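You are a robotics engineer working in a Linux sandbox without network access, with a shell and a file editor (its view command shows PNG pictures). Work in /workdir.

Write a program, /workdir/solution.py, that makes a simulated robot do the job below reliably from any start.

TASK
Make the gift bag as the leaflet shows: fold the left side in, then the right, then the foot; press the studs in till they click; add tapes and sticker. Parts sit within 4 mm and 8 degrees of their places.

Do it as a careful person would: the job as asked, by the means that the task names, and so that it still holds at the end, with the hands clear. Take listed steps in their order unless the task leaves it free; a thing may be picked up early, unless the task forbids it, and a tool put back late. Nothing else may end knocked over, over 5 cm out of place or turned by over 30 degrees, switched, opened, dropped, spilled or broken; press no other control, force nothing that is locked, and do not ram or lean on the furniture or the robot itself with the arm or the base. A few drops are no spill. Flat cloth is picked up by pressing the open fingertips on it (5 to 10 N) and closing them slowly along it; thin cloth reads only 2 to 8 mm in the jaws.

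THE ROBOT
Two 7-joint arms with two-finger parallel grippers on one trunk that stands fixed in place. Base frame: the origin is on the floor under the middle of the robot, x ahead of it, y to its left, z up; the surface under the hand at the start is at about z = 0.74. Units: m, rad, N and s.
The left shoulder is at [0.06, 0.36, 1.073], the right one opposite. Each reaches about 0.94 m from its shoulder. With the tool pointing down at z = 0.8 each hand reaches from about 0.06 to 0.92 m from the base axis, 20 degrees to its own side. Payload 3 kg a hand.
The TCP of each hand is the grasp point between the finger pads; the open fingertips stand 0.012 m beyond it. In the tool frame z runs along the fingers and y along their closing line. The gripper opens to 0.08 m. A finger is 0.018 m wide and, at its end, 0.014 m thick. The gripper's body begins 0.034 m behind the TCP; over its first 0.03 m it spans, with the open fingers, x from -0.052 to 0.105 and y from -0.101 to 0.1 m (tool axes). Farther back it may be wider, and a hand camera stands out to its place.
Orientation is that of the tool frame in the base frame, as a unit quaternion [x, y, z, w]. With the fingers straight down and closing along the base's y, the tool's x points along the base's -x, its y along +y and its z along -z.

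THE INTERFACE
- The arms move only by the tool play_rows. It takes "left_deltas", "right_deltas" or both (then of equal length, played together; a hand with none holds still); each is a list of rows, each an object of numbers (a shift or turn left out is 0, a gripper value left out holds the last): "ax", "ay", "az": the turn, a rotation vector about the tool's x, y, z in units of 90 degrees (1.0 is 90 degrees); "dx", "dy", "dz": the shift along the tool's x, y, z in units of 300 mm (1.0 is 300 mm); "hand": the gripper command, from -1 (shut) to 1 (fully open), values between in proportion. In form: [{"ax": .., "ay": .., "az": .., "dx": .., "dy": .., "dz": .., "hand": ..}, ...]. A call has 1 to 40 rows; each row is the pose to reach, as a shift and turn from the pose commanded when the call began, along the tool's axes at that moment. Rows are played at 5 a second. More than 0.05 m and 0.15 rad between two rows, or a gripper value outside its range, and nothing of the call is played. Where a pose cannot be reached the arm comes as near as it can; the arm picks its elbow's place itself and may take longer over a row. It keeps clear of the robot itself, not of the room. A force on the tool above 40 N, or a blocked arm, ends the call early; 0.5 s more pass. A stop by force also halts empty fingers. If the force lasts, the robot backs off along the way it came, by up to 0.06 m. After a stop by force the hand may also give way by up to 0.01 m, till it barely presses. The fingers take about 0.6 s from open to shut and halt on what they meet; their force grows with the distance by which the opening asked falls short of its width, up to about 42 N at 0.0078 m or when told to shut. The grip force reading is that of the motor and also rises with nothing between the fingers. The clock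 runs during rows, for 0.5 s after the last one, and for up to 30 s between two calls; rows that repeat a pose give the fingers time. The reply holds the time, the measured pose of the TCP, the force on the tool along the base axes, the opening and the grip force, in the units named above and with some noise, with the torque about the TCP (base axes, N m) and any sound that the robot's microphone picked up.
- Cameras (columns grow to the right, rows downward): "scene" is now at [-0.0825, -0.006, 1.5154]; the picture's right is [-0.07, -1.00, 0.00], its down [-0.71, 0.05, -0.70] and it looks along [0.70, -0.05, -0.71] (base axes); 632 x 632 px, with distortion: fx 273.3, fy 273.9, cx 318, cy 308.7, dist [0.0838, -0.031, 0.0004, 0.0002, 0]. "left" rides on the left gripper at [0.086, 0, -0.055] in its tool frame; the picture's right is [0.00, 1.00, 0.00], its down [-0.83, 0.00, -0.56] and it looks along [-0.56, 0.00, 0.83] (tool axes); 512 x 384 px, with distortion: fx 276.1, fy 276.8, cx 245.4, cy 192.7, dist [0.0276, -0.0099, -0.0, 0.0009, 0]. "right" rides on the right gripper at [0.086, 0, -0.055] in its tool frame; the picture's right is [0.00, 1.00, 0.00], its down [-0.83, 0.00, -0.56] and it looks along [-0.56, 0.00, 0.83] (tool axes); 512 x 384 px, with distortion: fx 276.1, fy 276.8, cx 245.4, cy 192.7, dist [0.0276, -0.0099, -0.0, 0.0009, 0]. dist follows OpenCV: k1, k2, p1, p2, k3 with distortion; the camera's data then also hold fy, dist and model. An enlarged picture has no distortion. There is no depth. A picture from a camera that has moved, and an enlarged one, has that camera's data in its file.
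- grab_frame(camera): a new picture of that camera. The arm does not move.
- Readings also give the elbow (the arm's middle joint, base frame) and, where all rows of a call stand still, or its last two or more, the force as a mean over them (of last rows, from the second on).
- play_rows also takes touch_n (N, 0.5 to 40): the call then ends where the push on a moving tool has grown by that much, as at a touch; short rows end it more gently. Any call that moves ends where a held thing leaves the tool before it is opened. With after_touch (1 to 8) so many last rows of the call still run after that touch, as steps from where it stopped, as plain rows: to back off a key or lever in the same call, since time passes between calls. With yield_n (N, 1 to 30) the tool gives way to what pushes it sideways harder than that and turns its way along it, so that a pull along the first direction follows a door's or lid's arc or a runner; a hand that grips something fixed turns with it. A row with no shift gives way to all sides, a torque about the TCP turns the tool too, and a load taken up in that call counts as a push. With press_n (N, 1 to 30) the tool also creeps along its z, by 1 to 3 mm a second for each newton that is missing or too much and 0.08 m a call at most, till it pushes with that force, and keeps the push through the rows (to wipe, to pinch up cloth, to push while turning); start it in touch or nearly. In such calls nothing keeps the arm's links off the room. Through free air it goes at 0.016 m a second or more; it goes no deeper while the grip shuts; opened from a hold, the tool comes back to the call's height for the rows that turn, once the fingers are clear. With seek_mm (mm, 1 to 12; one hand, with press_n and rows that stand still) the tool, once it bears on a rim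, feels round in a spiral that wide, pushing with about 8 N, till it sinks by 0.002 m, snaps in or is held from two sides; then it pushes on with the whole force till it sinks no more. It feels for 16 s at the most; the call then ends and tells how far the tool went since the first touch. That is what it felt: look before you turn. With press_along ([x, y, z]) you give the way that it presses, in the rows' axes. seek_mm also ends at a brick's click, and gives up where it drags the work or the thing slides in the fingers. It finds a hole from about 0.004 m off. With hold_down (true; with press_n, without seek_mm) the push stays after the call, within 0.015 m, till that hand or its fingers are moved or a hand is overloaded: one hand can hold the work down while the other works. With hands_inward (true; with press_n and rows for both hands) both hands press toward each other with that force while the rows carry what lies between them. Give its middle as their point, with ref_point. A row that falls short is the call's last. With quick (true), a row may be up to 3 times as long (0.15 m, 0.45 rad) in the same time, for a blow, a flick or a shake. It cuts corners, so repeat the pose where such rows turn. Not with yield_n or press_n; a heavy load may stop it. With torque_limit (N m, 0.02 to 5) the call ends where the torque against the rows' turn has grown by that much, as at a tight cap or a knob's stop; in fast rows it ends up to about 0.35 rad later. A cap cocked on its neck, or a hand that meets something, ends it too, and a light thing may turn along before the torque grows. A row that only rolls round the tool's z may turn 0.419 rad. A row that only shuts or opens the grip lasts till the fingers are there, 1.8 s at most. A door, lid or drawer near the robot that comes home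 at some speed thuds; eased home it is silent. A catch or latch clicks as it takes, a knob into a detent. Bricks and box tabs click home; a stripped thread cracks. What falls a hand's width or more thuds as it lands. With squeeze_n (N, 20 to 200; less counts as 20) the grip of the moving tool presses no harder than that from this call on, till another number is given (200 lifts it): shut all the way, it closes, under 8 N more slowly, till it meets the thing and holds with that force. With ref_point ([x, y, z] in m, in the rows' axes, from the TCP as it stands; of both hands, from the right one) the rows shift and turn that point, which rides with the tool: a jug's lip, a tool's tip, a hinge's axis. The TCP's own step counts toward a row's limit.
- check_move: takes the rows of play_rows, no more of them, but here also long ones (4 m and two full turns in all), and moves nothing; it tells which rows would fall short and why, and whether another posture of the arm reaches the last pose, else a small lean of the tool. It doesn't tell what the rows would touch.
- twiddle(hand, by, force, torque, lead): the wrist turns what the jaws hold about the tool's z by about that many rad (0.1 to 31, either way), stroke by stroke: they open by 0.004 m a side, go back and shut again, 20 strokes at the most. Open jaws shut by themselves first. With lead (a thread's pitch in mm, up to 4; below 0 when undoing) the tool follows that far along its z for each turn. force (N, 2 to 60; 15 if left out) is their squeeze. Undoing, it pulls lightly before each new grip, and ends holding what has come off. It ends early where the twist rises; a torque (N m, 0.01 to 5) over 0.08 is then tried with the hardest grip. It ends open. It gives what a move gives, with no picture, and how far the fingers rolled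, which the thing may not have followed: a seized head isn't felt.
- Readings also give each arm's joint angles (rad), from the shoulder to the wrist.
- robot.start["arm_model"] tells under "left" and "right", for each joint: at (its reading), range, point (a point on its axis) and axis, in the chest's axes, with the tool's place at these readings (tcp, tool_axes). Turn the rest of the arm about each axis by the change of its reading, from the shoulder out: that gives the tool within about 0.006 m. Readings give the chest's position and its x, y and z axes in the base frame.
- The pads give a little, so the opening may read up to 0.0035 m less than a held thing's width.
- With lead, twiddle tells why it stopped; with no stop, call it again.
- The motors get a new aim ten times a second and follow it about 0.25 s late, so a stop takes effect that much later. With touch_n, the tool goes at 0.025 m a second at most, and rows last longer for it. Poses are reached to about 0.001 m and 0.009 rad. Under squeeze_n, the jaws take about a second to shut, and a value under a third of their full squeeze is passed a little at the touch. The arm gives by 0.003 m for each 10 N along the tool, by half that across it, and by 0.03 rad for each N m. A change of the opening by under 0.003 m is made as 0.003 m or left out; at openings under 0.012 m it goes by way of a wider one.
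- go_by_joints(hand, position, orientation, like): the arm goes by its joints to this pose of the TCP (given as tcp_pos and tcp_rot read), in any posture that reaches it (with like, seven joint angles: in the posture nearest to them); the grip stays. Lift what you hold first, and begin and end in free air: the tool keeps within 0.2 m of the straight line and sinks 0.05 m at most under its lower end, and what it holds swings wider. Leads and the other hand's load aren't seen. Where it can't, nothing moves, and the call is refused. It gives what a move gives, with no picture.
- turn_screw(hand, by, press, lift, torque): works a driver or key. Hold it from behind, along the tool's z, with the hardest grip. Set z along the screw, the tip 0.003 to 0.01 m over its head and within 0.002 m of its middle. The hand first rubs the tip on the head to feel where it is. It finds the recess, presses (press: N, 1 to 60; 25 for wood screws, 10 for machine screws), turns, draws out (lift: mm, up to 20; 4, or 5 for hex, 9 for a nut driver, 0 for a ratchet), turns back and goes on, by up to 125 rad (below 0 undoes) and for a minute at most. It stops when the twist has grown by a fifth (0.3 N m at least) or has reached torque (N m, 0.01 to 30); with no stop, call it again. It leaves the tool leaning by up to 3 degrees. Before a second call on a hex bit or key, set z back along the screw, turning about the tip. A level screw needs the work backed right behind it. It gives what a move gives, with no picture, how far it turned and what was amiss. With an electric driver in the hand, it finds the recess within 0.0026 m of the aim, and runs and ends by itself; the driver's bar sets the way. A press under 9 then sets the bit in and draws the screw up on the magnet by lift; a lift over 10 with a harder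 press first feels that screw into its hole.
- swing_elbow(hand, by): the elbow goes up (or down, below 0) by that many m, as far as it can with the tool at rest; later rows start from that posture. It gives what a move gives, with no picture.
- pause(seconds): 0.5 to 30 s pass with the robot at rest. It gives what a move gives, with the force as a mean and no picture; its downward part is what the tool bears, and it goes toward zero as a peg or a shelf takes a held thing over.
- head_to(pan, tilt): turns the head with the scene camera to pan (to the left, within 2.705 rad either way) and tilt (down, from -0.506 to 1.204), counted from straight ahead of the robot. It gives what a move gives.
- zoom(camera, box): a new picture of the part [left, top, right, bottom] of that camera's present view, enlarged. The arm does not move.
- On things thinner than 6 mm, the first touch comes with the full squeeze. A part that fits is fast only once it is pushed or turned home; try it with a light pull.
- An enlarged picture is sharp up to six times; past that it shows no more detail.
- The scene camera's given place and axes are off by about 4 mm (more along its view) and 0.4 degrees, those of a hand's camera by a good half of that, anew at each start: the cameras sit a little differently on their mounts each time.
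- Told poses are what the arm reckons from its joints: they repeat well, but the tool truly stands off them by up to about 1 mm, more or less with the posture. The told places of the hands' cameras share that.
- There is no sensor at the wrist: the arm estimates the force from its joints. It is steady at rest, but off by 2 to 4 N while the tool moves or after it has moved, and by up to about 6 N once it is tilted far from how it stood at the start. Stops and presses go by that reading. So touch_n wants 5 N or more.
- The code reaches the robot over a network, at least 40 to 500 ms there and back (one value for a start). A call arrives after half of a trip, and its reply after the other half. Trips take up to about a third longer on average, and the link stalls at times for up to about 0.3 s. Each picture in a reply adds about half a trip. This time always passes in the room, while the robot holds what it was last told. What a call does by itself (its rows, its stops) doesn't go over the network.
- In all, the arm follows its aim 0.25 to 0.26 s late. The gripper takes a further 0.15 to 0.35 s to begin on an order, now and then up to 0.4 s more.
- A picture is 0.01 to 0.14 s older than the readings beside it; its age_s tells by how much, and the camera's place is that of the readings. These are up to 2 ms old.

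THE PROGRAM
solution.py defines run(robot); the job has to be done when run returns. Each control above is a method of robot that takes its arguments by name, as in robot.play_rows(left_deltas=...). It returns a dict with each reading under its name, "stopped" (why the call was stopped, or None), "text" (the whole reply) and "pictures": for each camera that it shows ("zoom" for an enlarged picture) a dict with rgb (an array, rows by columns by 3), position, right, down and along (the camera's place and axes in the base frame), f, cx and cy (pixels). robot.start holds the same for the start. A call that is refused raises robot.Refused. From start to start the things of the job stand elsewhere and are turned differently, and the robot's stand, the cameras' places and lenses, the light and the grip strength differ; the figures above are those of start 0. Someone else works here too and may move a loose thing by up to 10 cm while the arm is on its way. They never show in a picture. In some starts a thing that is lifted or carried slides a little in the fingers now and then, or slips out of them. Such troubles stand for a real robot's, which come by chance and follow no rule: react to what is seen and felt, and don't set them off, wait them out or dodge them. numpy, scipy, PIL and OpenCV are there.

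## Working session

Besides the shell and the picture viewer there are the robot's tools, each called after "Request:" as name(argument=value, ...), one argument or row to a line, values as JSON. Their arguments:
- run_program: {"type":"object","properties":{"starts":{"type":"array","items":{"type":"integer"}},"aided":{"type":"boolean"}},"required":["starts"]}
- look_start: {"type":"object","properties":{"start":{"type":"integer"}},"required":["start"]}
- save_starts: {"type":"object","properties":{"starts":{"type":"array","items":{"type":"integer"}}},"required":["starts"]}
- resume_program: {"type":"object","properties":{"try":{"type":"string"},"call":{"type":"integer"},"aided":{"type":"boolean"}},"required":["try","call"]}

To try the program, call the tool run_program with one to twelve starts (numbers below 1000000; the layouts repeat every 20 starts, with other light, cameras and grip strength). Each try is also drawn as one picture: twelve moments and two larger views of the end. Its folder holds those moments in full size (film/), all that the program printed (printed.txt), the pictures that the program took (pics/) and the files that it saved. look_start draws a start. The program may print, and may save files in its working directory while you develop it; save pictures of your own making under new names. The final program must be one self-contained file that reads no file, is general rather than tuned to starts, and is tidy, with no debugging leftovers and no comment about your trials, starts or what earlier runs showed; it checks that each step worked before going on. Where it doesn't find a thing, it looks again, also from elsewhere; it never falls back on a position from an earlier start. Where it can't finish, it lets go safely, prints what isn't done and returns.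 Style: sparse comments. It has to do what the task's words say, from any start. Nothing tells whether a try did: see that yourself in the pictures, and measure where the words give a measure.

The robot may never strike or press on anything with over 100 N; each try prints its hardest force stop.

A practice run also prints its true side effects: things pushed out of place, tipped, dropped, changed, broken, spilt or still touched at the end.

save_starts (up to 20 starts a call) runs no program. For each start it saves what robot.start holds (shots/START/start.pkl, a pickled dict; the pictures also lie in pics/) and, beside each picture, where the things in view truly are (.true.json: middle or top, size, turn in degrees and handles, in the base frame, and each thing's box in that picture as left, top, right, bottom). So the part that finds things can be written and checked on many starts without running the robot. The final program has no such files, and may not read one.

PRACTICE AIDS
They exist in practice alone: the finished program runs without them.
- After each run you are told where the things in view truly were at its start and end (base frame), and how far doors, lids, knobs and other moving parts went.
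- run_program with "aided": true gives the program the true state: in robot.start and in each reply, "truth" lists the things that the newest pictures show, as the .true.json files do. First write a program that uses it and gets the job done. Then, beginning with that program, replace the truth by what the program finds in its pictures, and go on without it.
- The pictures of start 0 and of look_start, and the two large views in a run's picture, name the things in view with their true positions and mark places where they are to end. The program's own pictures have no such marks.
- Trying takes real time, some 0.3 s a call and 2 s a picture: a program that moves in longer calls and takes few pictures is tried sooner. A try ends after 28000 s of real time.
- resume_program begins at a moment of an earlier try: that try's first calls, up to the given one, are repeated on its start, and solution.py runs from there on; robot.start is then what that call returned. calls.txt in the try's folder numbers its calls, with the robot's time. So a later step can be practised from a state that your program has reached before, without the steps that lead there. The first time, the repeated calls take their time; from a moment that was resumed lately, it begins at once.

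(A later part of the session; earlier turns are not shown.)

```bash
cd /workdir && cat src/50_table.py src/55_loose.py
```

```text
# ---------------------------------------------------------------- keeping track of the table

GAZES = ((0.0, 0.9), (0.0, 0.75), (0.25, 0.9), (-0.25, 0.9))


class Workplace:
    """Knows where things lie, looks at them, and moves the hands among them."""

    def __init__(self, robot):
        self.rig = Rig(robot)
        self.left, self.right = self.rig.arms
        self.table_z, self.table, self.overview = TABLE_Z, None, None
        self.sheet, self.fixtures, self.studs = None, {}, []
        self.unsure_flap = None
        self.filled, self.carrying, self.flaws = [], {}, []

    def fixed(self):
        """Points on the fixtures, on the strips' free ends and on the wall behind the table."""
        boxes = list(self.fixtures.values())
        if "tape holder" in self.fixtures:
            boxes.append(Box(self.fixtures["tape holder"].pose, (-0.052, -0.08, RACK_TOP), (0.0, 0.08, RACK_TOP)))
        back = self.table[:, 0].max() + 0.01
        wall = Box(Pose(Z * self.table_z, np.eye(3)), (back, -0.7, 0.0), (back, 0.7, 0.45))
        return np.vstack([box.points(0.012) for box in boxes] + [wall.points(0.04)])

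    def obstacles(self, but=None):
        studs = [Stud(place).points() for place in self.studs if but is None or apart(place, but) > 0.012]
        return np.vstack([self.fixed()] + studs)

    def bag_boxes(self, sheet):
        frame = Pose(sheet.centre, np.c_[sheet.u, sheet.v, Z])
        return sheet.boxes() + [Box(frame, (u - 0.007, v - 0.007, 0), (u + 0.007, v + 0.007, 0.015)) for u, v in self.filled]

    def everything(self):
        if self.sheet is None:
            return NO_POINTS
        return np.vstack([self.obstacles(), surface(self.bag_boxes(self.sheet))])

    def travel(self, arm, goal, width=None, low=0.07):
        """Takes one hand to a pose while the other rests."""
        other = self.left if arm is self.right else self.right
        self.park([other])
        self.rig.travel({arm: goal}, self.everything(), self.table_z + low, {arm: width})

    def park(self, arms):
        goals = {arm: arm.rest for arm in arms if np.linalg.norm(arm.aim.at - arm.rest.at) > 0.005}
        if goals:
            low = self.table_z + (0.1 if self.sheet else 0.36)
            self.rig.travel(goals, self.everything(), low, {})
        for arm in goals:
            arm.settle()

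    def picture(self, camera, around=None):
        """A view in which all that lies beyond the table is hidden."""
        view = self.rig.picture(camera, around)
        rows, columns = np.indices(view.hidden.shape)[:, ::4, ::4]
        ground = view.meet(view.rays(np.dstack([columns, rows]).astype(float)), self.table_z)
        beyond = (depth_in(self.table, ground) < 0).reshape(rows.shape).astype(np.uint8)
        view.hidden |= cv2.resize(beyond, view.hidden.shape[::-1], interpolation=cv2.INTER_NEAREST) > 0
        return view

    def survey(self):
        """Parks the hands and maps the table with the head's camera."""
        self.park(self.rig.arms)
        for gaze in GAZES:
            self.rig.turn_head(gaze)
            view = self.overview = self.rig.picture("scene", WORK_AREA)
            self.table = find_table(view, self.table_z)
            view.hidden = view.hidden | ~view.cover([self.table], 1)
            if self.locate_sheet(view):
                break
        else:
            raise Trouble("the sheet isn't to be seen")
        unseen = view.hidden
        view.hidden = unseen | view.cover(self.sheet.faces(), 2)
        for name in FIXTURES:
            box = find_fixture(view, name, self.table_z, self.fixtures.get(name))
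            if box:
                self.fixtures[name] = box
                view.hidden |= view.cover([box.points()], 1)
        view.hidden = unseen
        self.studs = []
        self.note_studs(view, 0.3)
        if len(self.studs) + len(self.filled) < len(STUD_PLACES):
            near_holder = list(product(self.sheet.centre[0] + np.array([-0.15, 0.15]), (-0.2, 0.48), [self.table_z]))
            self.note_studs(self.picture("scene", np.array(near_holder)), 0.15)

    def locate_sheet(self, view):
        if self.sheet is None:
            anywhere = [Sheet([*WORK_AREA.mean(0)[:2], self.table_z + 0.001, yaw, *OPEN_ANGLES]) for yaw in (-np.pi / 2, np.pi / 2)]
            searches = [(anywhere, 0.5, np.pi / 2)]
        else:
            flap = self.unsure_flap
            states = [self.sheet] if flap is None else [self.sheet.bent(flap, a) for a in (OPEN_ANGLES[flap], 1.8, 2.55, 3.05)]
            searches = [(states, 0.13, 0.56), (states, 0.45, 1.2)]
        for guesses, span, swing in searches:
            sheet, share = find_sheet(view, guesses, span, swing)
            if self.unsure_flap is not None:
                sheet, share = fit_sheet([view], read_angle([view], sheet, self.unsure_flap))
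            if share > 0.4:
                self.sheet = sheet
                return True
        return False

    def note_studs(self, view, least):
        """Adds the loose studs that a view shows."""
        printed = [box for name, box in self.fixtures.items() if name != "tape holder"]
        for place, _ in gold_patches(view, self.table_z + 0.009, least):
            known = self.studs + [self.sheet.at(u, v) for u, v in self.filled]
            if (depth_in(self.table, place) > 0 and all(apart(place, spot) > 0.015 for spot in known)
                    and not any(box.blocks(view.eye.at, place[None], -0.002 * (box.low[1] < 0))[0] for box in printed)):
                self.studs.append(place)

    def viewpoint(self, arm, target, distance, yaw, taken=()):
        """A free pose near that yaw from which the hand's camera has the target in its middle, or None."""
        cloud = self.everything()
        for change, pitch, factor in sorted(product((0, -0.25, 0.25, -0.5, 0.5), (0, -0.2, 0.2), (1.0, 1.2)),
                                            key=lambda option: abs(option[0]) + abs(option[1]) + option[2]):
            pose = placing(CAMERA.world(Z * distance * factor), pointing(yaw + change, pitch), target)
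            if (arm.slack(pose) > 0.02 and arm.can_turn(pose) and clearance(hand_boxes(pose, WIDE), cloud) > 0.02
                    and all(abs(wrap(yaw + change - other)) > 0.6 for other in taken)):
                return pose
        return None

    def looks(self, arm, target, distance, yaws, around=None, width=None):
        """Views of a target, one from each side that the hand can get to."""
        taken = []
        for yaw in yaws:
            pose = self.viewpoint(arm, target, distance, yaw, taken)
            if pose is not None:
                self.travel(arm, pose, width)
                taken.append(arm.yaw(pose))
                yield self.picture(arm.side, around)

    def calibrate(self):
        """Finds how the three cameras sit and how high the table is, by looking at the sheet from all sides."""
        self.survey()
        sheet = self.sheet
        views = [self.picture("scene", np.vstack(sheet.faces()) + 0.2 * (np.vstack(sheet.faces()) - sheet.centre))]
        for arm in self.rig.arms:
            views += self.looks(arm, sheet.centre, 0.3, arm.sign * np.array([-1.2, 0.0, 1.2]), width=WIDE)
        mounts, sheet, shares = fit_mounts(views, sheet)
        if len(mounts) < 3 or min(shares) < 0.45:
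            raise Trouble("the views of the sheet don't agree")
        self.rig.mounts, self.sheet, self.table_z = mounts, sheet, sheet.centre[2] - 0.001

    def refit(self, views, reaches=(0.012, 0.005, 0.0025)):
        """Corrects the sheet's place from close views."""
        sheet, share = fit_sheet(views, self.sheet, reaches)
        if share < 0.45:
            raise Trouble("the sheet isn't where it was")
        self.sheet = sheet

    def free_shift(self, cloud, sheets, hands, supports, clutter=NO_POINTS):
        """The shortest shift of the sheet that leaves room for a step. Gives it, its cost, and the room as things are.

        The step takes the sheet through `sheets` and the arms through `hands` (arm, pose, width); `supports` must stay on the table.
        """
        crowd = np.vstack([cloud, clutter])
        own, swept = self.bag_boxes(self.sheet), [box for sheet in sheets for box in self.bag_boxes(sheet)]
        tools = [box for _, pose, width in hands for box in hand_boxes(pose, width)]

        def room(shift, floor):
            margin = min([depth_in(self.table, supports + shift).min() - 0.01] + [arm.slack(pose + shift) for arm, pose, _ in hands])
            for boxes, points in ((swept, crowd - shift), (tools, cloud - shift)):
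                for box in boxes:
                    if margin < floor:
                        return margin
                    margin = min(margin, box.gap(points))
            return margin

        best, least = np.zeros(3), np.inf
        snug = min(clearance(own, cloud), 0.004) - 0.001
        for shift in sorted((X * x + Y * y for x, y in product(np.arange(-20, 21) / 100, np.arange(-30, 31) / 100)), key=np.linalg.norm):
            length = np.linalg.norm(shift)
            if length > least:
                break
            cost = length + 12 * max(0.022 - room(shift, 0.022 - (least - length) / 12), 0.0)
            if cost < least and all(clearance(own, cloud - shift * part) >= snug for part in (0.15, 0.3, 0.5, 0.75)):
                best, least = shift, cost
        return best, least, room(np.zeros(3), -1.0)

    def drag(self, shift):
        """Slides the sheet along the table under shut fingertips."""
        layers = 0.0013 * np.sum(self.sheet.angles > 2.0)
        touch = placing(Z * TIP, pointing(), self.sheet.at(0, -0.005, layers))
        arm = max((arm for arm in self.rig.arms if arm not in self.carrying),
                  key=lambda arm: min(arm.slack(touch), arm.slack(touch + shift)))
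        self.travel(arm, touch + Z * 0.09, 0.0)
        self.refit([self.picture(arm.side)])
        arm.press(touch, 15.0)
        arm.move(arm.aim + shift * 1.08, step=0.012)
        arm.move(arm.aim + Z * 0.012, arm.aim + Z * 0.05, step=0.012)
        self.sheet = self.sheet.moved(self.sheet.centre + shift, self.sheet.yaw)
        self.survey()


# ---------------------------------------------------------------- loose studs

STUD_WIDTH = 0.024


class Tidier(Workplace):
    held = None

    def examine(self, near):
        """Looks closely at a stud from two sides or more."""
        self.studs = [place for place in self.studs if apart(place, near) > 0.012] + [near]
        views, screens = [], self.sheet.boxes()[:3] + list(self.fixtures.values())
        around = near + 0.035 * np.vstack([X, Y, -X, -Y])
        for view in self.looks(self.left, near, 0.19, (0.0, -1.3, 1.3, -2.5), around, STUD_WIDTH):
            found = [place for place, _ in gold_patches(view, near[2], 0.4) if apart(place, near) < 0.025]
            if found:
                views.append(view)
                place = min(found, key=lambda place: apart(place, near))
                stud = fit_stud(views[-3:], place, screens) if len(views) > 1 else None
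                if stud:
                    self.studs[-1] = stud.centre
                    return stud
            elif depth_in(self.table, near) < 0 or clearance(screens, near[None]) > 0.04:
                break
        raise Trouble("the stud isn't to be seen there")

    def grasp_plan(self, stud):
        """The best pose in which to take a stud by its head, and the room that it leaves."""
        level = stud.tilt < rad(12) or stud.tilt > rad(165)
        yaws = [(yaw, 0.0005 * abs(yaw)) for yaw in np.arange(-15, 7) * np.pi / 12] if level else [
            (azimuth(-stud.axis), 0.0), (azimuth(stud.axis), 0.005)]
        cloud = np.vstack([self.obstacles(but=stud.centre), surface(self.sheet.boxes()[:3], 0.006)])
        cloud = cloud[cloud[:, 2] > stud.centre[2] - 0.003]
        height = stud.extent(-Z)
        options = []
        for (yaw, penalty), pitch in product(yaws, rad([0, -12, 12, -24, 24])):
            across = -0.003 if stud.tilt + pitch > rad(20) else 0.002 if pitch < -0.3 else 0.0
            below = height - 0.001 - (0.009 + np.sign(pitch) * across) * abs(np.sin(pitch))
            depth = max(0.008, TIP - below / np.cos(pitch))
            pose = placing((across, 0, depth), pointing(yaw, pitch), stud.centre)
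            if self.left.can_turn(pose):
                room = min(self.left.slack(pose), *(clearance(hand_boxes(pose + pose.axes[:, 2] * -lift, STUD_WIDTH), cloud)
                                                    for lift in (0.0, 0.02)))
                options.append((min(room, 0.008) - penalty - 0.012 * abs(pitch) - 1.5 * (depth - 0.008), room, pose))
        if not options:
            raise Trouble("the hand can't turn to the stud")
        _, room, pose = max(options, key=lambda option: option[0])
        return pose, room

    def pick(self, stud):
        arm = self.left
        pose, room = self.grasp_plan(stud)
        if room < 0.001 and self.free_from_sheet(stud, pose):
            stud = self.examine(stud.centre)
            pose, room = self.grasp_plan(stud)
        back = -pose.axes[:, 2]
        self.travel(arm, pose + back * 0.055, STUD_WIDTH, 0.06)
        view = self.picture("left")
        if not any(apart(place, stud.centre) < 0.005 for place, _ in gold_patches(view, stud.centre[2], 0.3)):
            raise Trouble("the stud has gone")
        arm.move(pose + back * 0.015, step=0.02)
        arm.move(pose, step=0.006)
        arm.grip(0.0)
        self.studs = [place for place in self.studs if apart(place, stud.centre) > 0.012]
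        self.held = Stud(pose.local(stud.centre) * (1, 0, 1), stud.axis @ pose.axes * (1, 0, 1))
        arm.move(pose + back * 0.015, pose + back * 0.04, step=0.015)
        if not self.holds_stud():
            raise Trouble("the fingers missed the stud")

    def holds_stud(self):
        if not 0.008 < self.left.width < 0.018:
            self.held = None
        return self.held is not None

    def free_from_sheet(self, stud, pose):
        """Drags the sheet off a stud that it crowds. Tells whether it did."""
        if depth_in(self.sheet.faces()[3], stud.centre) > -0.02 or stud.centre[2] > self.table_z + 0.013:
            return False
        column = np.vstack([stud.centre + 0.02 * heading(k) + Z * h for k in np.arange(12) * np.pi / 6 for h in np.arange(5) / 100])
        shift, _, room = self.free_shift(self.obstacles(), [self.sheet], [], self.sheet.points(3, 0.5 * Sheet.PANEL), column)
        if room > 0.005 or not shift.any():
            return False
        self.drag(shift)
        return True

    def righting_pitch(self):
        """The tool's pitch at which the held stud stands upright."""
        return wrap(np.arctan2(self.held.axis[0], -self.held.axis[2]), rad(30))

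    def set_aside(self):
        """Puts the held stud down on a free spot, as much nearer to upright as the wrist can bring it. Gives the spot."""
        arm, held = self.left, self.held
        pitch = self.righting_pitch()
        pitch = 0.0 if pitch < rad(-28) else pitch if pitch < rad(62) else min(pitch - rad(35), rad(68))
        axes = pointing(np.pi / 2 if pitch > rad(26) else 0.0, pitch)
        height = self.table_z + Stud(Z, axes @ held.axis).extent(-Z) + 0.0004
        cloud, holder = self.everything(), self.fixtures.get("stud holder")
        remote = max(self.sheet.centre[1] + 0.3, holder.pose.at[1] + 0.07 if holder else 0.0)

        def cost(spot):
            pose = placing(held.centre, axes, spot)
            room = min(np.hypot(*(cloud - spot)[:, :2].T).min() - 0.035, depth_in(self.table, spot) - 0.08, arm.slack(pose) - 0.03,
                       clearance(hand_boxes(pose, STUD_WIDTH), cloud))
            return apart(spot, arm.aim.at) + 30 * max(0.015 - room, 0.0) + 3 * max(remote - spot[1], 0.0) + (not arm.can_turn(pose))

        spot = min((np.array([x, y, height]) for x, y in product(np.arange(0.36, 0.8, 0.02), np.arange(0.1, 0.45, 0.02))), key=cost)
        pose = placing(held.centre, axes, spot)
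        self.travel(arm, pose + Z * 0.035, low=0.05)
        arm.move(pose + Z * 0.006, step=0.012)
        arm.move(pose, step=0.002)
        arm.grip(STUD_WIDTH)
        self.held = None
        arm.move(pose + Z * 0.015, pose + Z * 0.05, step=0.012)
        self.studs.append(spot)
        return spot

    def make_room(self, needs):
        """Clears studs away and drags the sheet till `needs()`, the last arguments of free_shift, are met."""
        for _ in range(10):
            crowding = [place for place in self.studs if max(depth_in(face, place) for face in self.sheet.faces()) > -0.02]
            crowding.sort(key=lambda place: apart(place, self.sheet.centre))
            if not crowding:
                shift, cost, room = self.free_shift(self.obstacles(), *needs())
                if room > 0.01:
                    return
                if self.studs and cost > self.free_shift(self.fixed(), *needs())[1] + 0.08:
                    crowding = sorted(self.studs, key=lambda place: -self.free_shift(
                        np.vstack([self.fixed(), Stud(place).points()]), *needs())[1])
                elif np.linalg.norm(shift) > 0.008:
                    self.drag(shift)
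                elif room > 0.002:
                    return
                else:
                    break
            if crowding:
                self.pick(self.examine(crowding[0]))
                self.set_aside()
                self.survey()
        raise Trouble("there is no room round the sheet")
```

```bash
cd /workdir && cat src/60_fold.py src/70_studs.py src/80_tapes.py; cat dev/hooks.py; cat resume.py lg.sh ed.py py.sh
```

```text
# ---------------------------------------------------------------- folding

LEAN = rad(35)
# The fingertip's way round a fold line: degrees and distance.
SIDE_SWEEP = ((8, 0.105), (10, 0.082), (25, 0.078), (45, 0.075), (70, 0.065), (90, 0.055), (110, 0.045), (130, 0.035), (145, 0.03))
FOOT_SWEEP = ((13, 0.055), (20, 0.036), (40, 0.034), (70, 0.032), (90, 0.03), (110, 0.028), (130, 0.025), (145, 0.024))
# For each flap: where the other hand holds, where along the fold line the fingers go, their opening, and how far inside the line they crease.
FOLDS = (((0.06, 0.02, 0.0), (0.0, -0.03), 0.05, 0.006),
         ((-0.055, -0.03, 0.001), (0.0, 0.02), 0.05, 0.006),
         ((0.01, 0.02, 0.002), (-0.02, 0.0), 0.03, 0.004))
HOLD_WIDTH = 0.05
FOLDED = rad([160, 160, 154])


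class Folder(Tidier):
    def turn_plan(self, corner, angle):
        """Pushing a side flap's edge near a corner swings the sheet round a point on its far side."""
        sheet = self.sheet
        pivot = sheet.centre - 0.115 * unit(sheet.at(0.145 * corner[0], HALF_V * corner[1]) - sheet.centre)
        start = sheet.at(0.145 * corner[0], (HALF_V + 0.012) * corner[1], 0.008)
        angles = np.linspace(-0.05 * np.sign(angle), angle, 2 + int(abs(angle) / 0.12))
        fingers = [placing(Z * TIP, pointing(), pivot + turn(Z * a) @ (start - pivot)) for a in angles]
        sheets = [sheet.moved(pivot + turn(Z * a) @ (sheet.centre - pivot), sheet.yaw + a) for a in np.linspace(0, angle, 4)]
        arm = max(self.rig.arms, key=lambda arm: min(map(arm.slack, fingers)))
        supports = np.array([state.centre + 0.04 * heading(k * np.pi / 2) for state in sheets for k in range(4)])
        return sheets, [(arm, pose, 0.0) for pose in fingers], supports

    def square_up(self):
        """Turns the open sheet till its foot faces the robot."""
        for _ in range(14):
            error = wrap(-np.pi / 2 - self.sheet.yaw)
            if abs(error) < rad(8):
                return
            angle = np.clip(error, -0.62, 0.62)
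            corner = min(((side, -side * np.sign(angle)) for side in (-1, 1)),
                         key=lambda corner: self.free_shift(self.fixed(), *self.turn_plan(corner, angle))[1])
            self.make_room(lambda: self.turn_plan(corner, angle))
            sheets, hands, _ = self.turn_plan(corner, angle)
            arm, fingers = hands[0][0], [pose for _, pose, _ in hands]
            self.travel(arm, fingers[0] + Z * 0.1, 0.0)
            arm.move(fingers[0] + Z * 0.03)
            arm.move(*fingers, step=0.012)
            arm.move(fingers[-2], fingers[-2] + Z * 0.08, step=0.02)
            self.sheet = sheets[-1]
            self.survey()
        raise Trouble("the sheet won't turn")

    def fold_plan(self, flap):
        """The holding and the folding arm, the pose in which the one holds, and the other's poses up to the crease."""
        sheet = self.sheet
        spot, along, _, inset = FOLDS[flap]
        holder, folder = (self.left, self.right) if flap == RIGHT_FLAP else (self.right, self.left)
        low_edge, high_edge = (-0.009, 0, TIP), (0.009, 0, TIP)
        hold = placing(low_edge, pointing(azimuth(-holder.sign * sheet.u), LEAN), sheet.at(*spot))
        hinge, out = sheet.hinge(flap)
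        hinge = hinge + sheet.u * along[0] + sheet.v * along[1] + Z * 0.001
        axes = pointing(azimuth(out), LEAN)
        sweep = [placing(high_edge, axes, hinge + distance * (out * np.cos(rad(angle)) + Z * np.sin(rad(angle))))
                 for angle, distance in (FOOT_SWEEP if flap == FOOT_FLAP else SIDE_SWEEP)]
        sweep += [placing(low_edge, axes, hinge - out * reach + Z * height) for reach, height in ((0.01, 0.0055), (inset, 0.0))]
        return holder, folder, hold, sweep

    def fold_needs(self, flap):
        holder, folder, hold, sweep = self.fold_plan(flap)
        hands = [(holder, hold, HOLD_WIDTH)] + [(folder, pose, FOLDS[flap][2]) for pose in sweep[:2] + sweep[-1:]]
        return [self.sheet], hands, self.sheet.points(3, 0.9 * Sheet.PANEL)

    def fold(self, flap):
        """One hand holds the panel while the other sweeps the flap over and creases it."""
        self.make_room(lambda: self.fold_needs(flap))
        holder, folder, hold, sweep = self.fold_plan(flap)
        out = self.sheet.hinge(flap)[1]
        back = {holder: -holder.sign * self.sheet.u * 0.06 + Z * 0.11, folder: out * 0.01 + Z * 0.11}
        self.rig.travel({holder: hold + back[holder], folder: sweep[0] + back[folder]}, self.everything(), self.table_z + 0.13,
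                        {holder: HOLD_WIDTH, folder: FOLDS[flap][2]})
        self.refit([self.picture(holder.side)])
        hold = self.fold_plan(flap)[2]
        holder.move(hold + Z * 0.02)
        holder.press(hold, 14.0)
        self.refit([self.picture(folder.side)], (0.005, 0.0025))
        sweep = self.fold_plan(flap)[3]
        self.unsure_flap = flap
        folder.move(sweep[0] + Z * 0.03)
        folder.move(*sweep[:-1], step=0.008)
        folder.press(sweep[-1], 25.0)
        self.rig.call("pause", seconds=1.0)
        self.sheet = self.sheet.bent(flap, rad(174))
        for arm, away in ((folder, out * 0.08), (holder, back[holder])):
            arm.move(arm.aim + Z * 0.02, step=0.01)
            arm.move(arm.aim + away * (1, 1, 0) + Z * 0.09)

    def is_folded(self, flap):
        """Looks at how a flap lies; at the foot, whose rise the head can't see, from the side."""
        self.survey()
        if flap == FOOT_FLAP and self.sheet.angles[flap] > 0.85:
            views = list(self.looks(self.left, self.sheet.at(0, -0.06), 0.26, (-0.9, 0.9), width=WIDE))
            self.sheet = self.sheet.bent(flap, rad(166))
            self.refit(views)
            angle = foot_angle(views, self.sheet) if len(views) == 2 else None
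            self.sheet = self.sheet.bent(flap, angle or rad(100))
        self.unsure_flap = None
        return self.sheet.angles[flap] > FOLDED[flap]


# ---------------------------------------------------------------- setting the studs

class StudSetter(Folder):
    def find_stud(self):
        """The place of a loose stud; where the head shows none, the hand's camera looks round."""
        if not self.studs:
            self.survey()
        for u, v in product((-0.25, 0.0, -0.42, 0.22), (0.0, 0.12)):
            if self.studs:
                break
            for view in self.looks(self.left, self.sheet.at(u, v), 0.32, (-1.3, 1.3), width=WIDE):
                self.note_studs(view, 0.2)
        if not self.studs:
            raise Trouble("no loose stud is to be seen")
        return min(self.studs, key=lambda place: apart(place, self.sheet.at(0, -0.09)))

    def fetch_stud(self):
        """Ends with a stud held straight, pin down."""
        place = self.find_stud()
        for _ in range(7):
            self.pick(self.examine(place))
            if abs(self.righting_pitch()) < rad(7) and abs(self.left.aim.axes[2, 0]) < 0.05:
                return
            place = self.set_aside()
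        raise Trouble("the stud won't stand upright")

    def stud_pose(self, place, head=(0, 0, 0.008)):
        """The pose in which a held stud's pin meets the socket."""
        return placing(head, pointing(self.sheet.yaw + np.pi / 2), self.sheet.at(*place, 0.0107))

    def stud_needs(self):
        hands = [(self.left, self.stud_pose(place), STUD_WIDTH) for place in STUD_PLACES]
        return [self.sheet], hands, self.sheet.points(3, 0.9 * Sheet.PANEL)

    def push_home(self, touch):
        """Pushes harder by steps till it clicks. Tells whether it did."""
        arm, clicks, depth = self.left, self.rig.clicks, 0.007
        arm.move(touch + Z * 0.014, step=0.012)
        arm.move(touch + Z * 0.003, step=0.003)
        idle = arm.load
        try:
            while self.rig.clicks == clicks and depth < 0.02 and arm.load - idle < 34:
                arm.move(touch + Z * -depth, step=0.002)
                depth += 0.002
        except Trouble:
            pass
        arm.move(touch + Z * -0.001, step=0.004)
        return self.rig.clicks > clicks

    def set_stud(self, place):
        arm = self.left
        self.make_room(self.stud_needs)
        self.fetch_stud()
        self.travel(arm, self.stud_pose(place, self.held.centre) + Z * 0.05, low=0.06)
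        view = self.picture("left")
        self.refit([view])
        if not self.holds_stud():
            raise Trouble("the stud slipped out")
        clicked = self.push_home(self.stud_pose(place, self.held.centre))
        arm.grip(STUD_WIDTH)
        self.held = None
        arm.move(arm.aim + Z * 0.015, arm.aim + Z * 0.06, step=0.015)
        if not clicked:
            stud = self.examine(self.sheet.at(*place, 0.01))
            if apart(stud.centre, self.sheet.at(*place)) > 0.003 or stud.tilt > rad(12):
                raise Trouble("the stud missed its socket")
            top = placing(Z * TIP, pointing(), stud.centre + Z * 0.005)
            self.travel(arm, top + Z * 0.03, 0.0)
            clicked = self.push_home(top)
            arm.move(top + Z * 0.05)
            if not clicked:
                raise Trouble("the stud doesn't click")
            self.studs.pop()
        self.filled.append(place)


# ---------------------------------------------------------------- the tapes and the sticker

PINCH = (0, 0, 0.0135)
# While a strip is laid, its pinched joint goes round its far end: degrees of the strip and of the hand's roll.
LAY_SWEEP = ((68, 28), (55, 28), (42, 28), (30, 28), (18, 26), (10, 15), (3, 0))


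class BagMaker(StudSetter):
    def label_on_rack(self, label):
        if "tape holder" not in self.fixtures:
            raise Trouble("the tape holder isn't to be seen")
        rack = self.fixtures["tape holder"].pose
        score, pose = find_label(self.overview, label, rack.world((-0.02, 0, RACK_TOP)), azimuth(rack.axes[:, 0]), 0.08, 0.001)
        if score < 0.15:
            raise Trouble(f"no {label[0]} is on the holder")
        return pose

    @staticmethod
    def pinch_pose(label, pose):
        return placing(PINCH, pointing(azimuth(pose.axes[:, 1]), roll=rad(38)), pose.world((-label[2] / 6, 0, 0)))

    def lay_poses(self, label):
        _, _, length, _, v = label
        radius = 2 * length / 3 - 0.0004
        return [placing(PINCH, pointing(self.sheet.yaw + np.pi / 2, roll=rad(roll)),
                        self.sheet.at(length / 2 - radius * np.cos(rad(angle)), v, 0.0028 + radius * np.sin(rad(angle))))
                for angle, roll in LAY_SWEEP + ((0, -2),)]

    def label_needs(self, label):
        sheet, poses = self.sheet, self.lay_poses(label)
        supports = np.array([sheet.at(u, v) for u in (-0.05, 0.07) for v in (min(label[4], 0.0) - 0.035, 0.09)])
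        needs = [[sheet, sheet.moved(sheet.at(0.025, 0), sheet.yaw)], [(self.right, poses[k], 0.06) for k in (0, 4, -1)], supports]
        if self.right not in self.carrying:
            needs.append(surface(hand_boxes(self.pinch_pose(label, self.label_on_rack(label)), 0.05), 0.02) + Z * 0.008)
        return needs

    def peel(self, label):
        """Pinches the free end of a strip and peels it off the holder."""
        self.survey()
        self.make_room(lambda: self.label_needs(label))
        arm, pose = self.right, self.label_on_rack(label)
        yaw = azimuth(pose.axes[:, 1])
        for view in self.looks(arm, pose.at, 0.2, (yaw, yaw - 1.2), width=0.05):
            score, pose = find_label(view, label, pose.at, yaw - np.pi / 2, 0.02, 0.0004)
            if score > 0.5:
                break
        else:
            raise Trouble(f"the {label[0]} isn't where it was")
        pinch, along = self.pinch_pose(label, pose), pose.axes[:, 0]
        self.travel(arm, pinch + pinch.axes[:, 2] * -0.04, 0.05, 0.12)
        arm.move(pinch, step=0.01)
        arm.grip(0.0)
        self.carrying[arm] = label
        arm.move(pinch + Z * 0.008, pinch + (Z * 0.02 + along * 0.005), pinch + (Z * 0.06 + along * 0.01), step=0.005)

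    def lay(self, label):
        """Sets the hanging end down and lays the rest of the strip after it."""
        arm = self.right
        if arm not in self.carrying:
            return
        self.make_room(lambda: self.label_needs(label))
        self.travel(arm, self.lay_poses(label)[0] + Z * 0.07, low=0.13)
        self.refit([self.picture("right")])
        poses = self.lay_poses(label)
        arm.move(poses[0] + Z * 0.01)
        arm.move(*poses[:5], step=0.004)
        arm.move(*poses[5:-1], step=0.003)
        arm.move(poses[-1] + Z * -0.004, step=0.002)
        del self.carrying[arm]
        arm.grip(0.016)
        arm.grip(0.06)
        arm.move(arm.aim + Z * 0.06, step=0.01)
        self.sheet = self.sheet.moved(self.sheet.at(0.02, 0), self.sheet.yaw)

    def label_error(self, label):
        """A strip's pose on the bag and how far it is from its place (m, rad), or None if it isn't there."""
        for view in self.looks(self.right, self.sheet.at(0, label[4] / 2), 0.26, (0.0, 1.2), width=WIDE):
            sheet, share = find_sheet(view, [self.sheet], 0.06, 0.24)
            place = sheet.at(0, label[4], 0.003)
            score, pose = find_label(view, label, place, sheet.yaw, 0.025, 0.0005)
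            if share > 0.45 and score > 0.4:
                self.sheet = sheet
                return pose, apart(pose.at, place), abs(wrap(azimuth(pose.axes[:, 0]) - sheet.yaw))
        return None

    def smooth(self, label):
        """Checks where a strip lies and presses it down all along."""
        arm, found = self.right, self.label_error(label)
        if found is None:
            raise Trouble(f"the {label[0]} isn't on the bag")
        pose, offset, twist = found
        spots = [placing(Z * TIP, pointing(azimuth(pose.axes[:, 1])), pose.world((part * label[2] / 3, 0, 0))) for part in (1, 0, -1)]
        self.travel(arm, spots[0] + Z * 0.03, 0.0)
        arm.move(*[spot + Z * height for spot in spots for height in (0.008, -0.004, -0.004, -0.004, 0.008)], step=0.004)
        arm.move(arm.aim + Z * 0.05)
        if offset > 0.004 or twist > rad(8):
            self.flaws.append(f"the {label[0]} lies {1000 * offset:.0f} mm and {deg(twist):.0f} degrees off")

    def finish_flap(self, flap):
        for _ in range(3):
            if self.is_folded(flap):
                return
            if flap == LEFT_FLAP and self.sheet.angles[flap] < 1.0:
                self.square_up()
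            self.fold(flap)
        if not self.is_folded(flap):
            raise Trouble("the flap springs back")

    def recover(self):
        """Lets go safely and gets both hands clear."""
        for arm in self.rig.arms:
            if arm.aim.at[2] < self.table_z + 0.08:
                arm.move(arm.aim + Z * 0.02, arm.aim + Z * 0.05, step=0.01)
        if self.holds_stud():
            self.set_aside()
        self.survey()

    def attempt(self, name, step, *arguments):
        for _ in range(5):
            try:
                return step(*arguments) or True
            except Trouble as trouble:
                print(f"{name}: {trouble}")
            try:
                self.recover()
            except Trouble as trouble:
                print(f"getting clear: {trouble}")
        return False

    def steps(self):
        yield "finding the sheet", self.calibrate
        for flap, name in enumerate(FLAP_NAMES):
            yield f"folding the {name}", self.finish_flap, flap
        for k, place in enumerate(STUD_PLACES):
            yield f"setting stud {k + 1}", self.set_stud, place
        for label, (verb, step) in product(LABELS, (("taking", self.peel), ("laying", self.lay), ("smoothing", self.smooth))):
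            yield f"{verb} the {label[0]}", step, label

    def make(self):
        """Does the steps in their order. Gives what isn't done."""
        steps = list(self.steps())
        while steps and self.attempt(*steps[0]):
            steps.pop(0)
        self.attempt("parking", self.park, self.rig.arms)
        return self.flaws + [step[0] for step in steps]


def run(robot):
    undone = BagMaker(robot).make()
    print("Not done: " + "; ".join(undone) if undone else "The gift bag is made.")


# ---- dev hooks
np.set_printoptions(precision=1,suppress=True,linewidth=200)
import time as _time
LOG=open('log.txt','w')
def log(*a): print(*a,file=LOG,flush=True)
_call=Rig.call
def call(self,name,**k):
    r=_call(self,name,**k); self.n=getattr(self,'n',0)+1
    if name in('grab_frame','zoom') and 'truth' in r:
        self.truth=r['truth']
    if 'clock' in r: self.clock=r['clock']
    odd=[l for l in r['text'].splitlines() if l.startswith('heard') or 'short' in l or 'someone' in l.lower()]
    if odd or r.get('stopped'): log('   !',self.n,odd,r.get('stopped'))
    return r
Rig.call=call
def T(job,name): return [t for t in getattr(job.rig,'truth',[]) if t['name']==name]
def sheet_err(job):
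    t=T(job,'printed sheet'); s=job.sheet
    if not t or s is None: return ''
    an=[(T(job,'printed sheet %s flap'%n) or [{}])[0].get('now') for n in('left','right','foot')]
    return 'S(%.3f %.3f %.0f) err %s %.1f ang %s true %s'%(*s.centre[:2],deg(s.yaw),(s.centre-t[0]['centre']-Z*0.001)*1e3,deg(wrap(s.yaw-rad(t[0]['yaw']))),deg(s.angles).round(),[re.sub(r'[^0-9.]','',str(a))[:5] for a in an])
import re
def hook(cls,name,after=None,before=None):
    f=getattr(cls,name)
    def g(self,*a,**k):
        rig=getattr(self,'rig',self)
        if before: log('%4d %5.0f >%s'%(getattr(rig,'n',0),getattr(rig,'clock',0),name),before(self,*a))
        r=f(self,*a,**k)
        if after: log('%4d %5.0f  %s'%(rig.n,getattr(rig,'clock',0),name),after(self,r,*a))
        return r
    setattr(cls,name,g)
def stud_err(job,r,*a):
    t=T(job,'gold press stud'); o='at %s tilt %.0f az %.0f misfit %.2f %s'%(r.centre*1e3,deg(r.tilt),deg(azimuth(r.axis)),r.misfit,r.crisp)
    if t:
        t=min(t,key=lambda t:apart(np.array(t['centre']),r.centre)); o+=' err %s true tilt %s'%((r.centre-0.002*r.axis-t['centre'])*1e3,t['tilt'])
    return o+' others %s'%sorted({(int(round(deg(s.tilt),-1)),round(float(m),1)) for m,s in r.fits},key=lambda x:x[1])[:3]
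def lab_err(job,r,label):
    o='' if r is None else 'seen %s %.1f'%(job.sheet.local(r[0].at)[:2]*1e3,deg(r[2]))
    t=T(job,'printed sheet')
    if t:
        s=job.sheet.moved(np.array(t[0]['centre']),rad(t[0]['yaw']))
        o+=' true '+str([(s.local(np.array(q['centre']))*1e3,round(q['yaw']-t[0]['yaw'],1)) for q in T(job,'white tape strip')+T(job,'purple sticker') if apart(np.array(q['centre']),s.at(0,label[4]))<0.03])
    return o
hook(Workplace,'survey',lambda j,r:sheet_err(j)+' studs %s fix %d'%([(p[:2]*1e3).round().astype(int).tolist() for p in j.studs],len(j.fixtures)))
hook(Workplace,'calibrate',lambda j,r:sheet_err(j)+' mounts %s'%{k:(v*1e3).round(2).tolist() for k,v in j.rig.mounts.items()})
hook(Workplace,'refit',lambda j,r,*a:sheet_err(j))
hook(Workplace,'free_shift',lambda j,r,*a:'%s cost %.3f room %.3f'%(r[0]*1e3,r[1],r[2]))
hook(Workplace,'drag',before=lambda j,s:s*1e3)
hook(Arm,'press',lambda a,r,t,f:'%s want %.0f load %.1f depth %.1f sunk %.1f'%(a.side,f,a.load,(t.at-a.aim.at)[2]*1e3,(t.at-a.pose.at)[2]*1e3))
hook(Folder,'fold',before=lambda j,f:f)
hook(Tidier,'examine',stud_err)
hook(Tidier,'grasp_plan',lambda j,r,s:'yaw %.0f pitch %.0f room %.3f'%(deg(j.left.yaw(r[0])),deg(np.arcsin(r[0].axes[2,0])),r[1]))
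hook(Tidier,'pick',lambda j,r,s:'w %.4f'%j.left.width)
hook(Tidier,'set_aside',lambda j,r:'%s pitch %.0f'%(r*1e3,deg(np.arcsin(j.left.aim.axes[2,0]))))
hook(StudSetter,'push_home',lambda j,r,t:r)
hook(BagMaker,'peel',lambda j,r,l:'w %.4f'%j.right.width)
hook(BagMaker,'label_error',lab_err)
def dump(j,n):
    if j.sheet is not None:
        L=lambda a:np.asarray(a).tolist()
        st=dict(step=n,call=j.rig.n,mounts={k:L(v) for k,v in j.rig.mounts.items()},tints={k:L(v) for k,v in j.rig.tints.items()},sheet=L(j.sheet.state),table=L(j.table),table_z=float(j.table_z),
            filled=j.filled,studs=[L(s) for s in j.studs],fixtures={k:(L(b.pose.at),L(b.pose.axes),L(b.low),L(b.high)) for k,b in j.fixtures.items()},carrying={a.side:l for a,l in j.carrying.items() if isinstance(l,tuple)},gaze=j.rig.gaze,aims=[(L(a.aim.at),L(a.aim.axes)) for a in j.rig.arms])
        print(repr(st),file=open('states.txt','a'))
    return n
hook(BagMaker,'attempt',before=lambda j,n,*a:dump(j,n))
hook(BagMaker,'recover',before=lambda j:'')
# resume.py TRY 'step name' [extra files]: builds a dev solution that goes on from that step; prints the call to resume at
import sys,glob,os
d=glob.glob('/workdir/runs/%s*'%sys.argv[1])[0]
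st=[s for s in map(eval,open(d+'/states.txt')) if sys.argv[2] in s['step']][0]
open('/tmp/res.py','w').write(open('/workdir/dev/pre.py').read()+'''
ST=%r
def restore(robot):
    j=BagMaker(fresh(robot)); A=np.array
    j.rig.mounts={k:A(v) for k,v in ST['mounts'].items()}; j.rig.tints={k:A(v) for k,v in ST['tints'].items()}; j.rig.gaze=ST['gaze']; j.rig.n=ST['call']+3
    j.sheet=Sheet(ST['sheet']); j.table=A(ST['table']); j.table_z=ST['table_z']; j.filled=ST['filled']; j.studs=[A(s) for s in ST['studs']]
    j.fixtures={k:Box(Pose(a,b),A(c),A(d)) for k,(a,b,c,d) in ST['fixtures'].items()}; j.carrying={getattr(j,k):v for k,v in ST['carrying'].items()}
    for a,p in zip(j.rig.arms,ST['aims']): a.aim=Pose(*p)
    S=list(j.steps()); S=S[[s[0] for s in S].index(ST['step']):]; j.steps=lambda:S
    return j
def run(robot): print(restore(robot).make())
'''%st)
os.system('/workdir/build.sh dev/hooks.py /tmp/res.py '+' '.join(sys.argv[3:])); print(os.path.basename(d),st['call'])
#!/bin/sh
# lg.sh TRY [pattern to drop]: compact log
grep -v -E "${2:-press |refit}" /workdir/runs/$1*/log.txt | sed -E "s/ true \['', '', ''\]//; s/ +/ /g; s/ fix 3//" | cut -c1-${3:-190}
def sub(f,a,b,n=1):
    f='/workdir/src/'+f if '/' not in f else f
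    s=open(f).read(); assert a in s,(f,a); assert n==0 or s.count(a)==1,('many',a); open(f,'w').write(s.replace(a,b))
def cut(f,a,b,new):
    f='/workdir/src/'+f if '/' not in f else f
    s=open(f).read(); i=s.index(a); j=len(s) if b is None else s.index(b,i); open(f,'w').write(s[:i]+new+s[j:])
#!/bin/bash
cd /workdir; PYTHONPATH=$PYTHONPATH:/workdir python3 "$@"
```

```bash
cd /workdir && ls runs | tail -30; ls runs/031_start64; cat dev/pre.py; ./lg.sh 031_start64 | head -90
```

```text
019_start25
019_start26
019_start27
019_start28
019_start29
020_start28
021_start24
021_start32
022_start28
023_start28
024_start39
025_start39
026_start35
027_start4
028_start44
029_start44
030_start44
031_start41
031_start64
032_start41
033_start41
034_start41
035_start41
036_start41
037_start40
037_start42
037_start43
037_start45
037_start46
038_start43
calls.txt
film
film.png
log.txt
pics
printed.txt
solution.py
states.txt

# ---- dev: make a resumed start look like a fresh one
def fresh(robot):
    if len(robot.start.get('pictures',{}))<3:
        s=dict(robot.start)
        if 'left_tcp_pos' not in s: s=dict(robot.pause(seconds=0.5))
        s['pictures']={c:robot.grab_frame(camera=c)['pictures'][c] for c in('left','right','scene')}
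        robot.start=s
    return robot
 0 0 >attempt finding the sheet
 4 4 survey S(0.560 0.046 -88) err [-2. 2.9 -0. ] 0.5 ang [23. 26. 35.] studs [[482, 314], [639, 352], [659, 235]]
 18 33 calibrate S(0.562 0.042 -88) err [ 0.2 -0.7 0.2] 0.3 ang [20. 20. 32.] true ['19.7', '19.7', '32.0'] mounts {'left': [0.53, -1.77, -3.36, -0.62, -5.75, 3.51], 'right': [-0.76, -1.01, 
 18 33 >attempt folding the left side
 20 38 survey S(0.562 0.042 -88) err [-0.2 -0.9 0.2] 0.2 ang [20. 20. 33.] studs [[483, 312], [642, 349], [661, 231]]
 24 48 examine at [660.7 234.6 750.5] tilt 2 az -155 misfit 0.48 [7, 11] err [-0.2 0.6 1.5] true tilt 0 others [(180, 0.4), (0, 0.5), (180, 0.5)]
 24 48 grasp_plan yaw -75 pitch -12 room 0.007
 30 56 pick w 0.0125
 35 66 set_aside [700. 360. 749.6] pitch -12
 38 69 survey S(0.562 0.042 -88) err [-0.2 -0.9 0.2] 0.2 ang [20. 20. 33.] studs [[483, 312], [642, 349], [700, 358]]
 38 69 >fold 0
 38 69 free_shift [ 0. -40. 0.] cost 0.040 room 0.014
 59 106 survey S(0.563 0.043 -88) err [-0.8 -0.3 0.2] 0.2 ang [173. 20. 32.] studs [[483, 312], [642, 350], [700, 358]]
 59 106 >attempt folding the right side
 61 106 survey S(0.563 0.043 -88) err [-0.7 -0.4 0.2] 0.2 ang [173. 20. 32.] studs [[483, 312], [641, 349], [700, 358]]
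 61 106 >fold 1
 61 106 free_shift [0. 0. 0.] cost 0.000 room 0.044
 82 146 survey S(0.565 0.043 -88) err [ 1. -0.7 0.2] -0.5 ang [176. 175. 30.] studs [[483, 313], [642, 349], [700, 358]]
 82 146 >attempt folding the foot
 84 146 survey S(0.565 0.043 -88) err [ 1.1 -0.8 0.2] -0.5 ang [177. 175. 30.] studs [[483, 312], [642, 349], [700, 358]]
 84 146 >fold 2
 84 146 free_shift [0. 0. 0.] cost 0.000 room 0.050
 105 188 survey S(0.566 0.042 -87) err [ 2.5 -0.9 0.2] 0.6 ang [180. 180. 146.] studs [[483, 312], [642, 349], [699, 358]]
 109 199 >attempt setting stud 1
 109 199 free_shift [0. 0. 0.] cost 0.000 room 0.054
 113 207 examine at [483.4 315.4 750. ] tilt 4 az 152 misfit 0.51 [7, 10] err [-0.4 0.3 1. ] true tilt 0 others [(0, 0.5), (180, 0.5), (0, 0.6)]
 113 207 grasp_plan yaw -15 pitch 0 room 0.012
 119 216 pick w 0.0125
 ! 124 ['heard: snap'] None
 125 226 push_home True
 127 229 >attempt setting stud 2
 127 229 free_shift [0. 0. 0.] cost 0.000 room 0.055
 131 236 examine at [642.6 352.5 750.2] tilt 4 az 141 misfit 0.48 [6, 9] err [-0.3 0.4 1.2] true tilt 0 others [(0, 0.5), (180, 0.5), (170, 0.7)]
 131 236 grasp_plan yaw 0 pitch 0 room 0.015
 137 247 pick w 0.0125
 ! 144 ['heard: snap'] None
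 145 258 push_home True
 147 261 >attempt setting stud 3
 147 261 free_shift [0. 0. 0.] cost 0.000 room 0.055
 151 267 examine at [699.8 359.8 750.3] tilt 2 az 135 misfit 0.49 [4, 10] err [-0.1 -0.3 1.3] true tilt 0 others [(180, 0.4), (0, 0.5), (180, 0.5)]
 151 267 grasp_plan yaw 0 pitch 0 room 0.040
 157 277 pick w 0.0125
 ! 164 ['heard: snap'] None
 165 289 push_home True
 167 292 >attempt taking the first tape
 170 298 survey S(0.566 0.041 -87) err [ 2.6 -0.8 0.3] 0.6 ang [180. 180. 167.] studs []
 170 298 free_shift [0. 0. 0.] cost 0.000 room 0.052
 176 312 peel w 0.0000
 176 312 >attempt laying the first tape
 176 312 free_shift [0. 0. 0.] cost 0.000 room 0.052
 185 330 >attempt smoothing the first tape
 187 332 label_error seen [ -0. -36.] 0.0 true [(array([ 0.1, -36.1, 5. ]), 0.0)]
 190 345 >attempt taking the second tape
 192 349 survey S(0.570 0.014 -87) err [ 2.5 -0.7 0.3] -0.3 ang [180. 180. 168.] studs []
 192 349 free_shift [0. 0. 0.] cost 0.000 room 0.035
 198 363 peel w 0.0000
 198 363 >attempt laying the second tape
 198 363 free_shift [0. 0. 0.] cost 0.000 room 0.035
 207 381 >attempt smoothing the second tape
 209 383 label_error seen [ 3. 80.4] 1.4 true [(array([ 1.8, 81. , 4. ]), 1.0)]
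 212 397 >attempt taking the sticker
 215 402 survey S(0.571 -0.012 -87) err [ 2.2 -1. 0.4] 0.5 ang [180. 180. 169.] studs []
 215 402 free_shift [0. 0. 0.] cost 0.000 room 0.046
 222 418 peel w 0.0000
 222 418 >attempt laying the sticker
 222 418 free_shift [0. 0. 0.] cost 0.000 room 0.046
 231 435 >attempt smoothing the sticker
 233 437 label_error seen [-0.5 24. ] 1.7 true [(array([-0.2, 24. , 4. ]), 0.0)]
 236 450 >attempt parking
```

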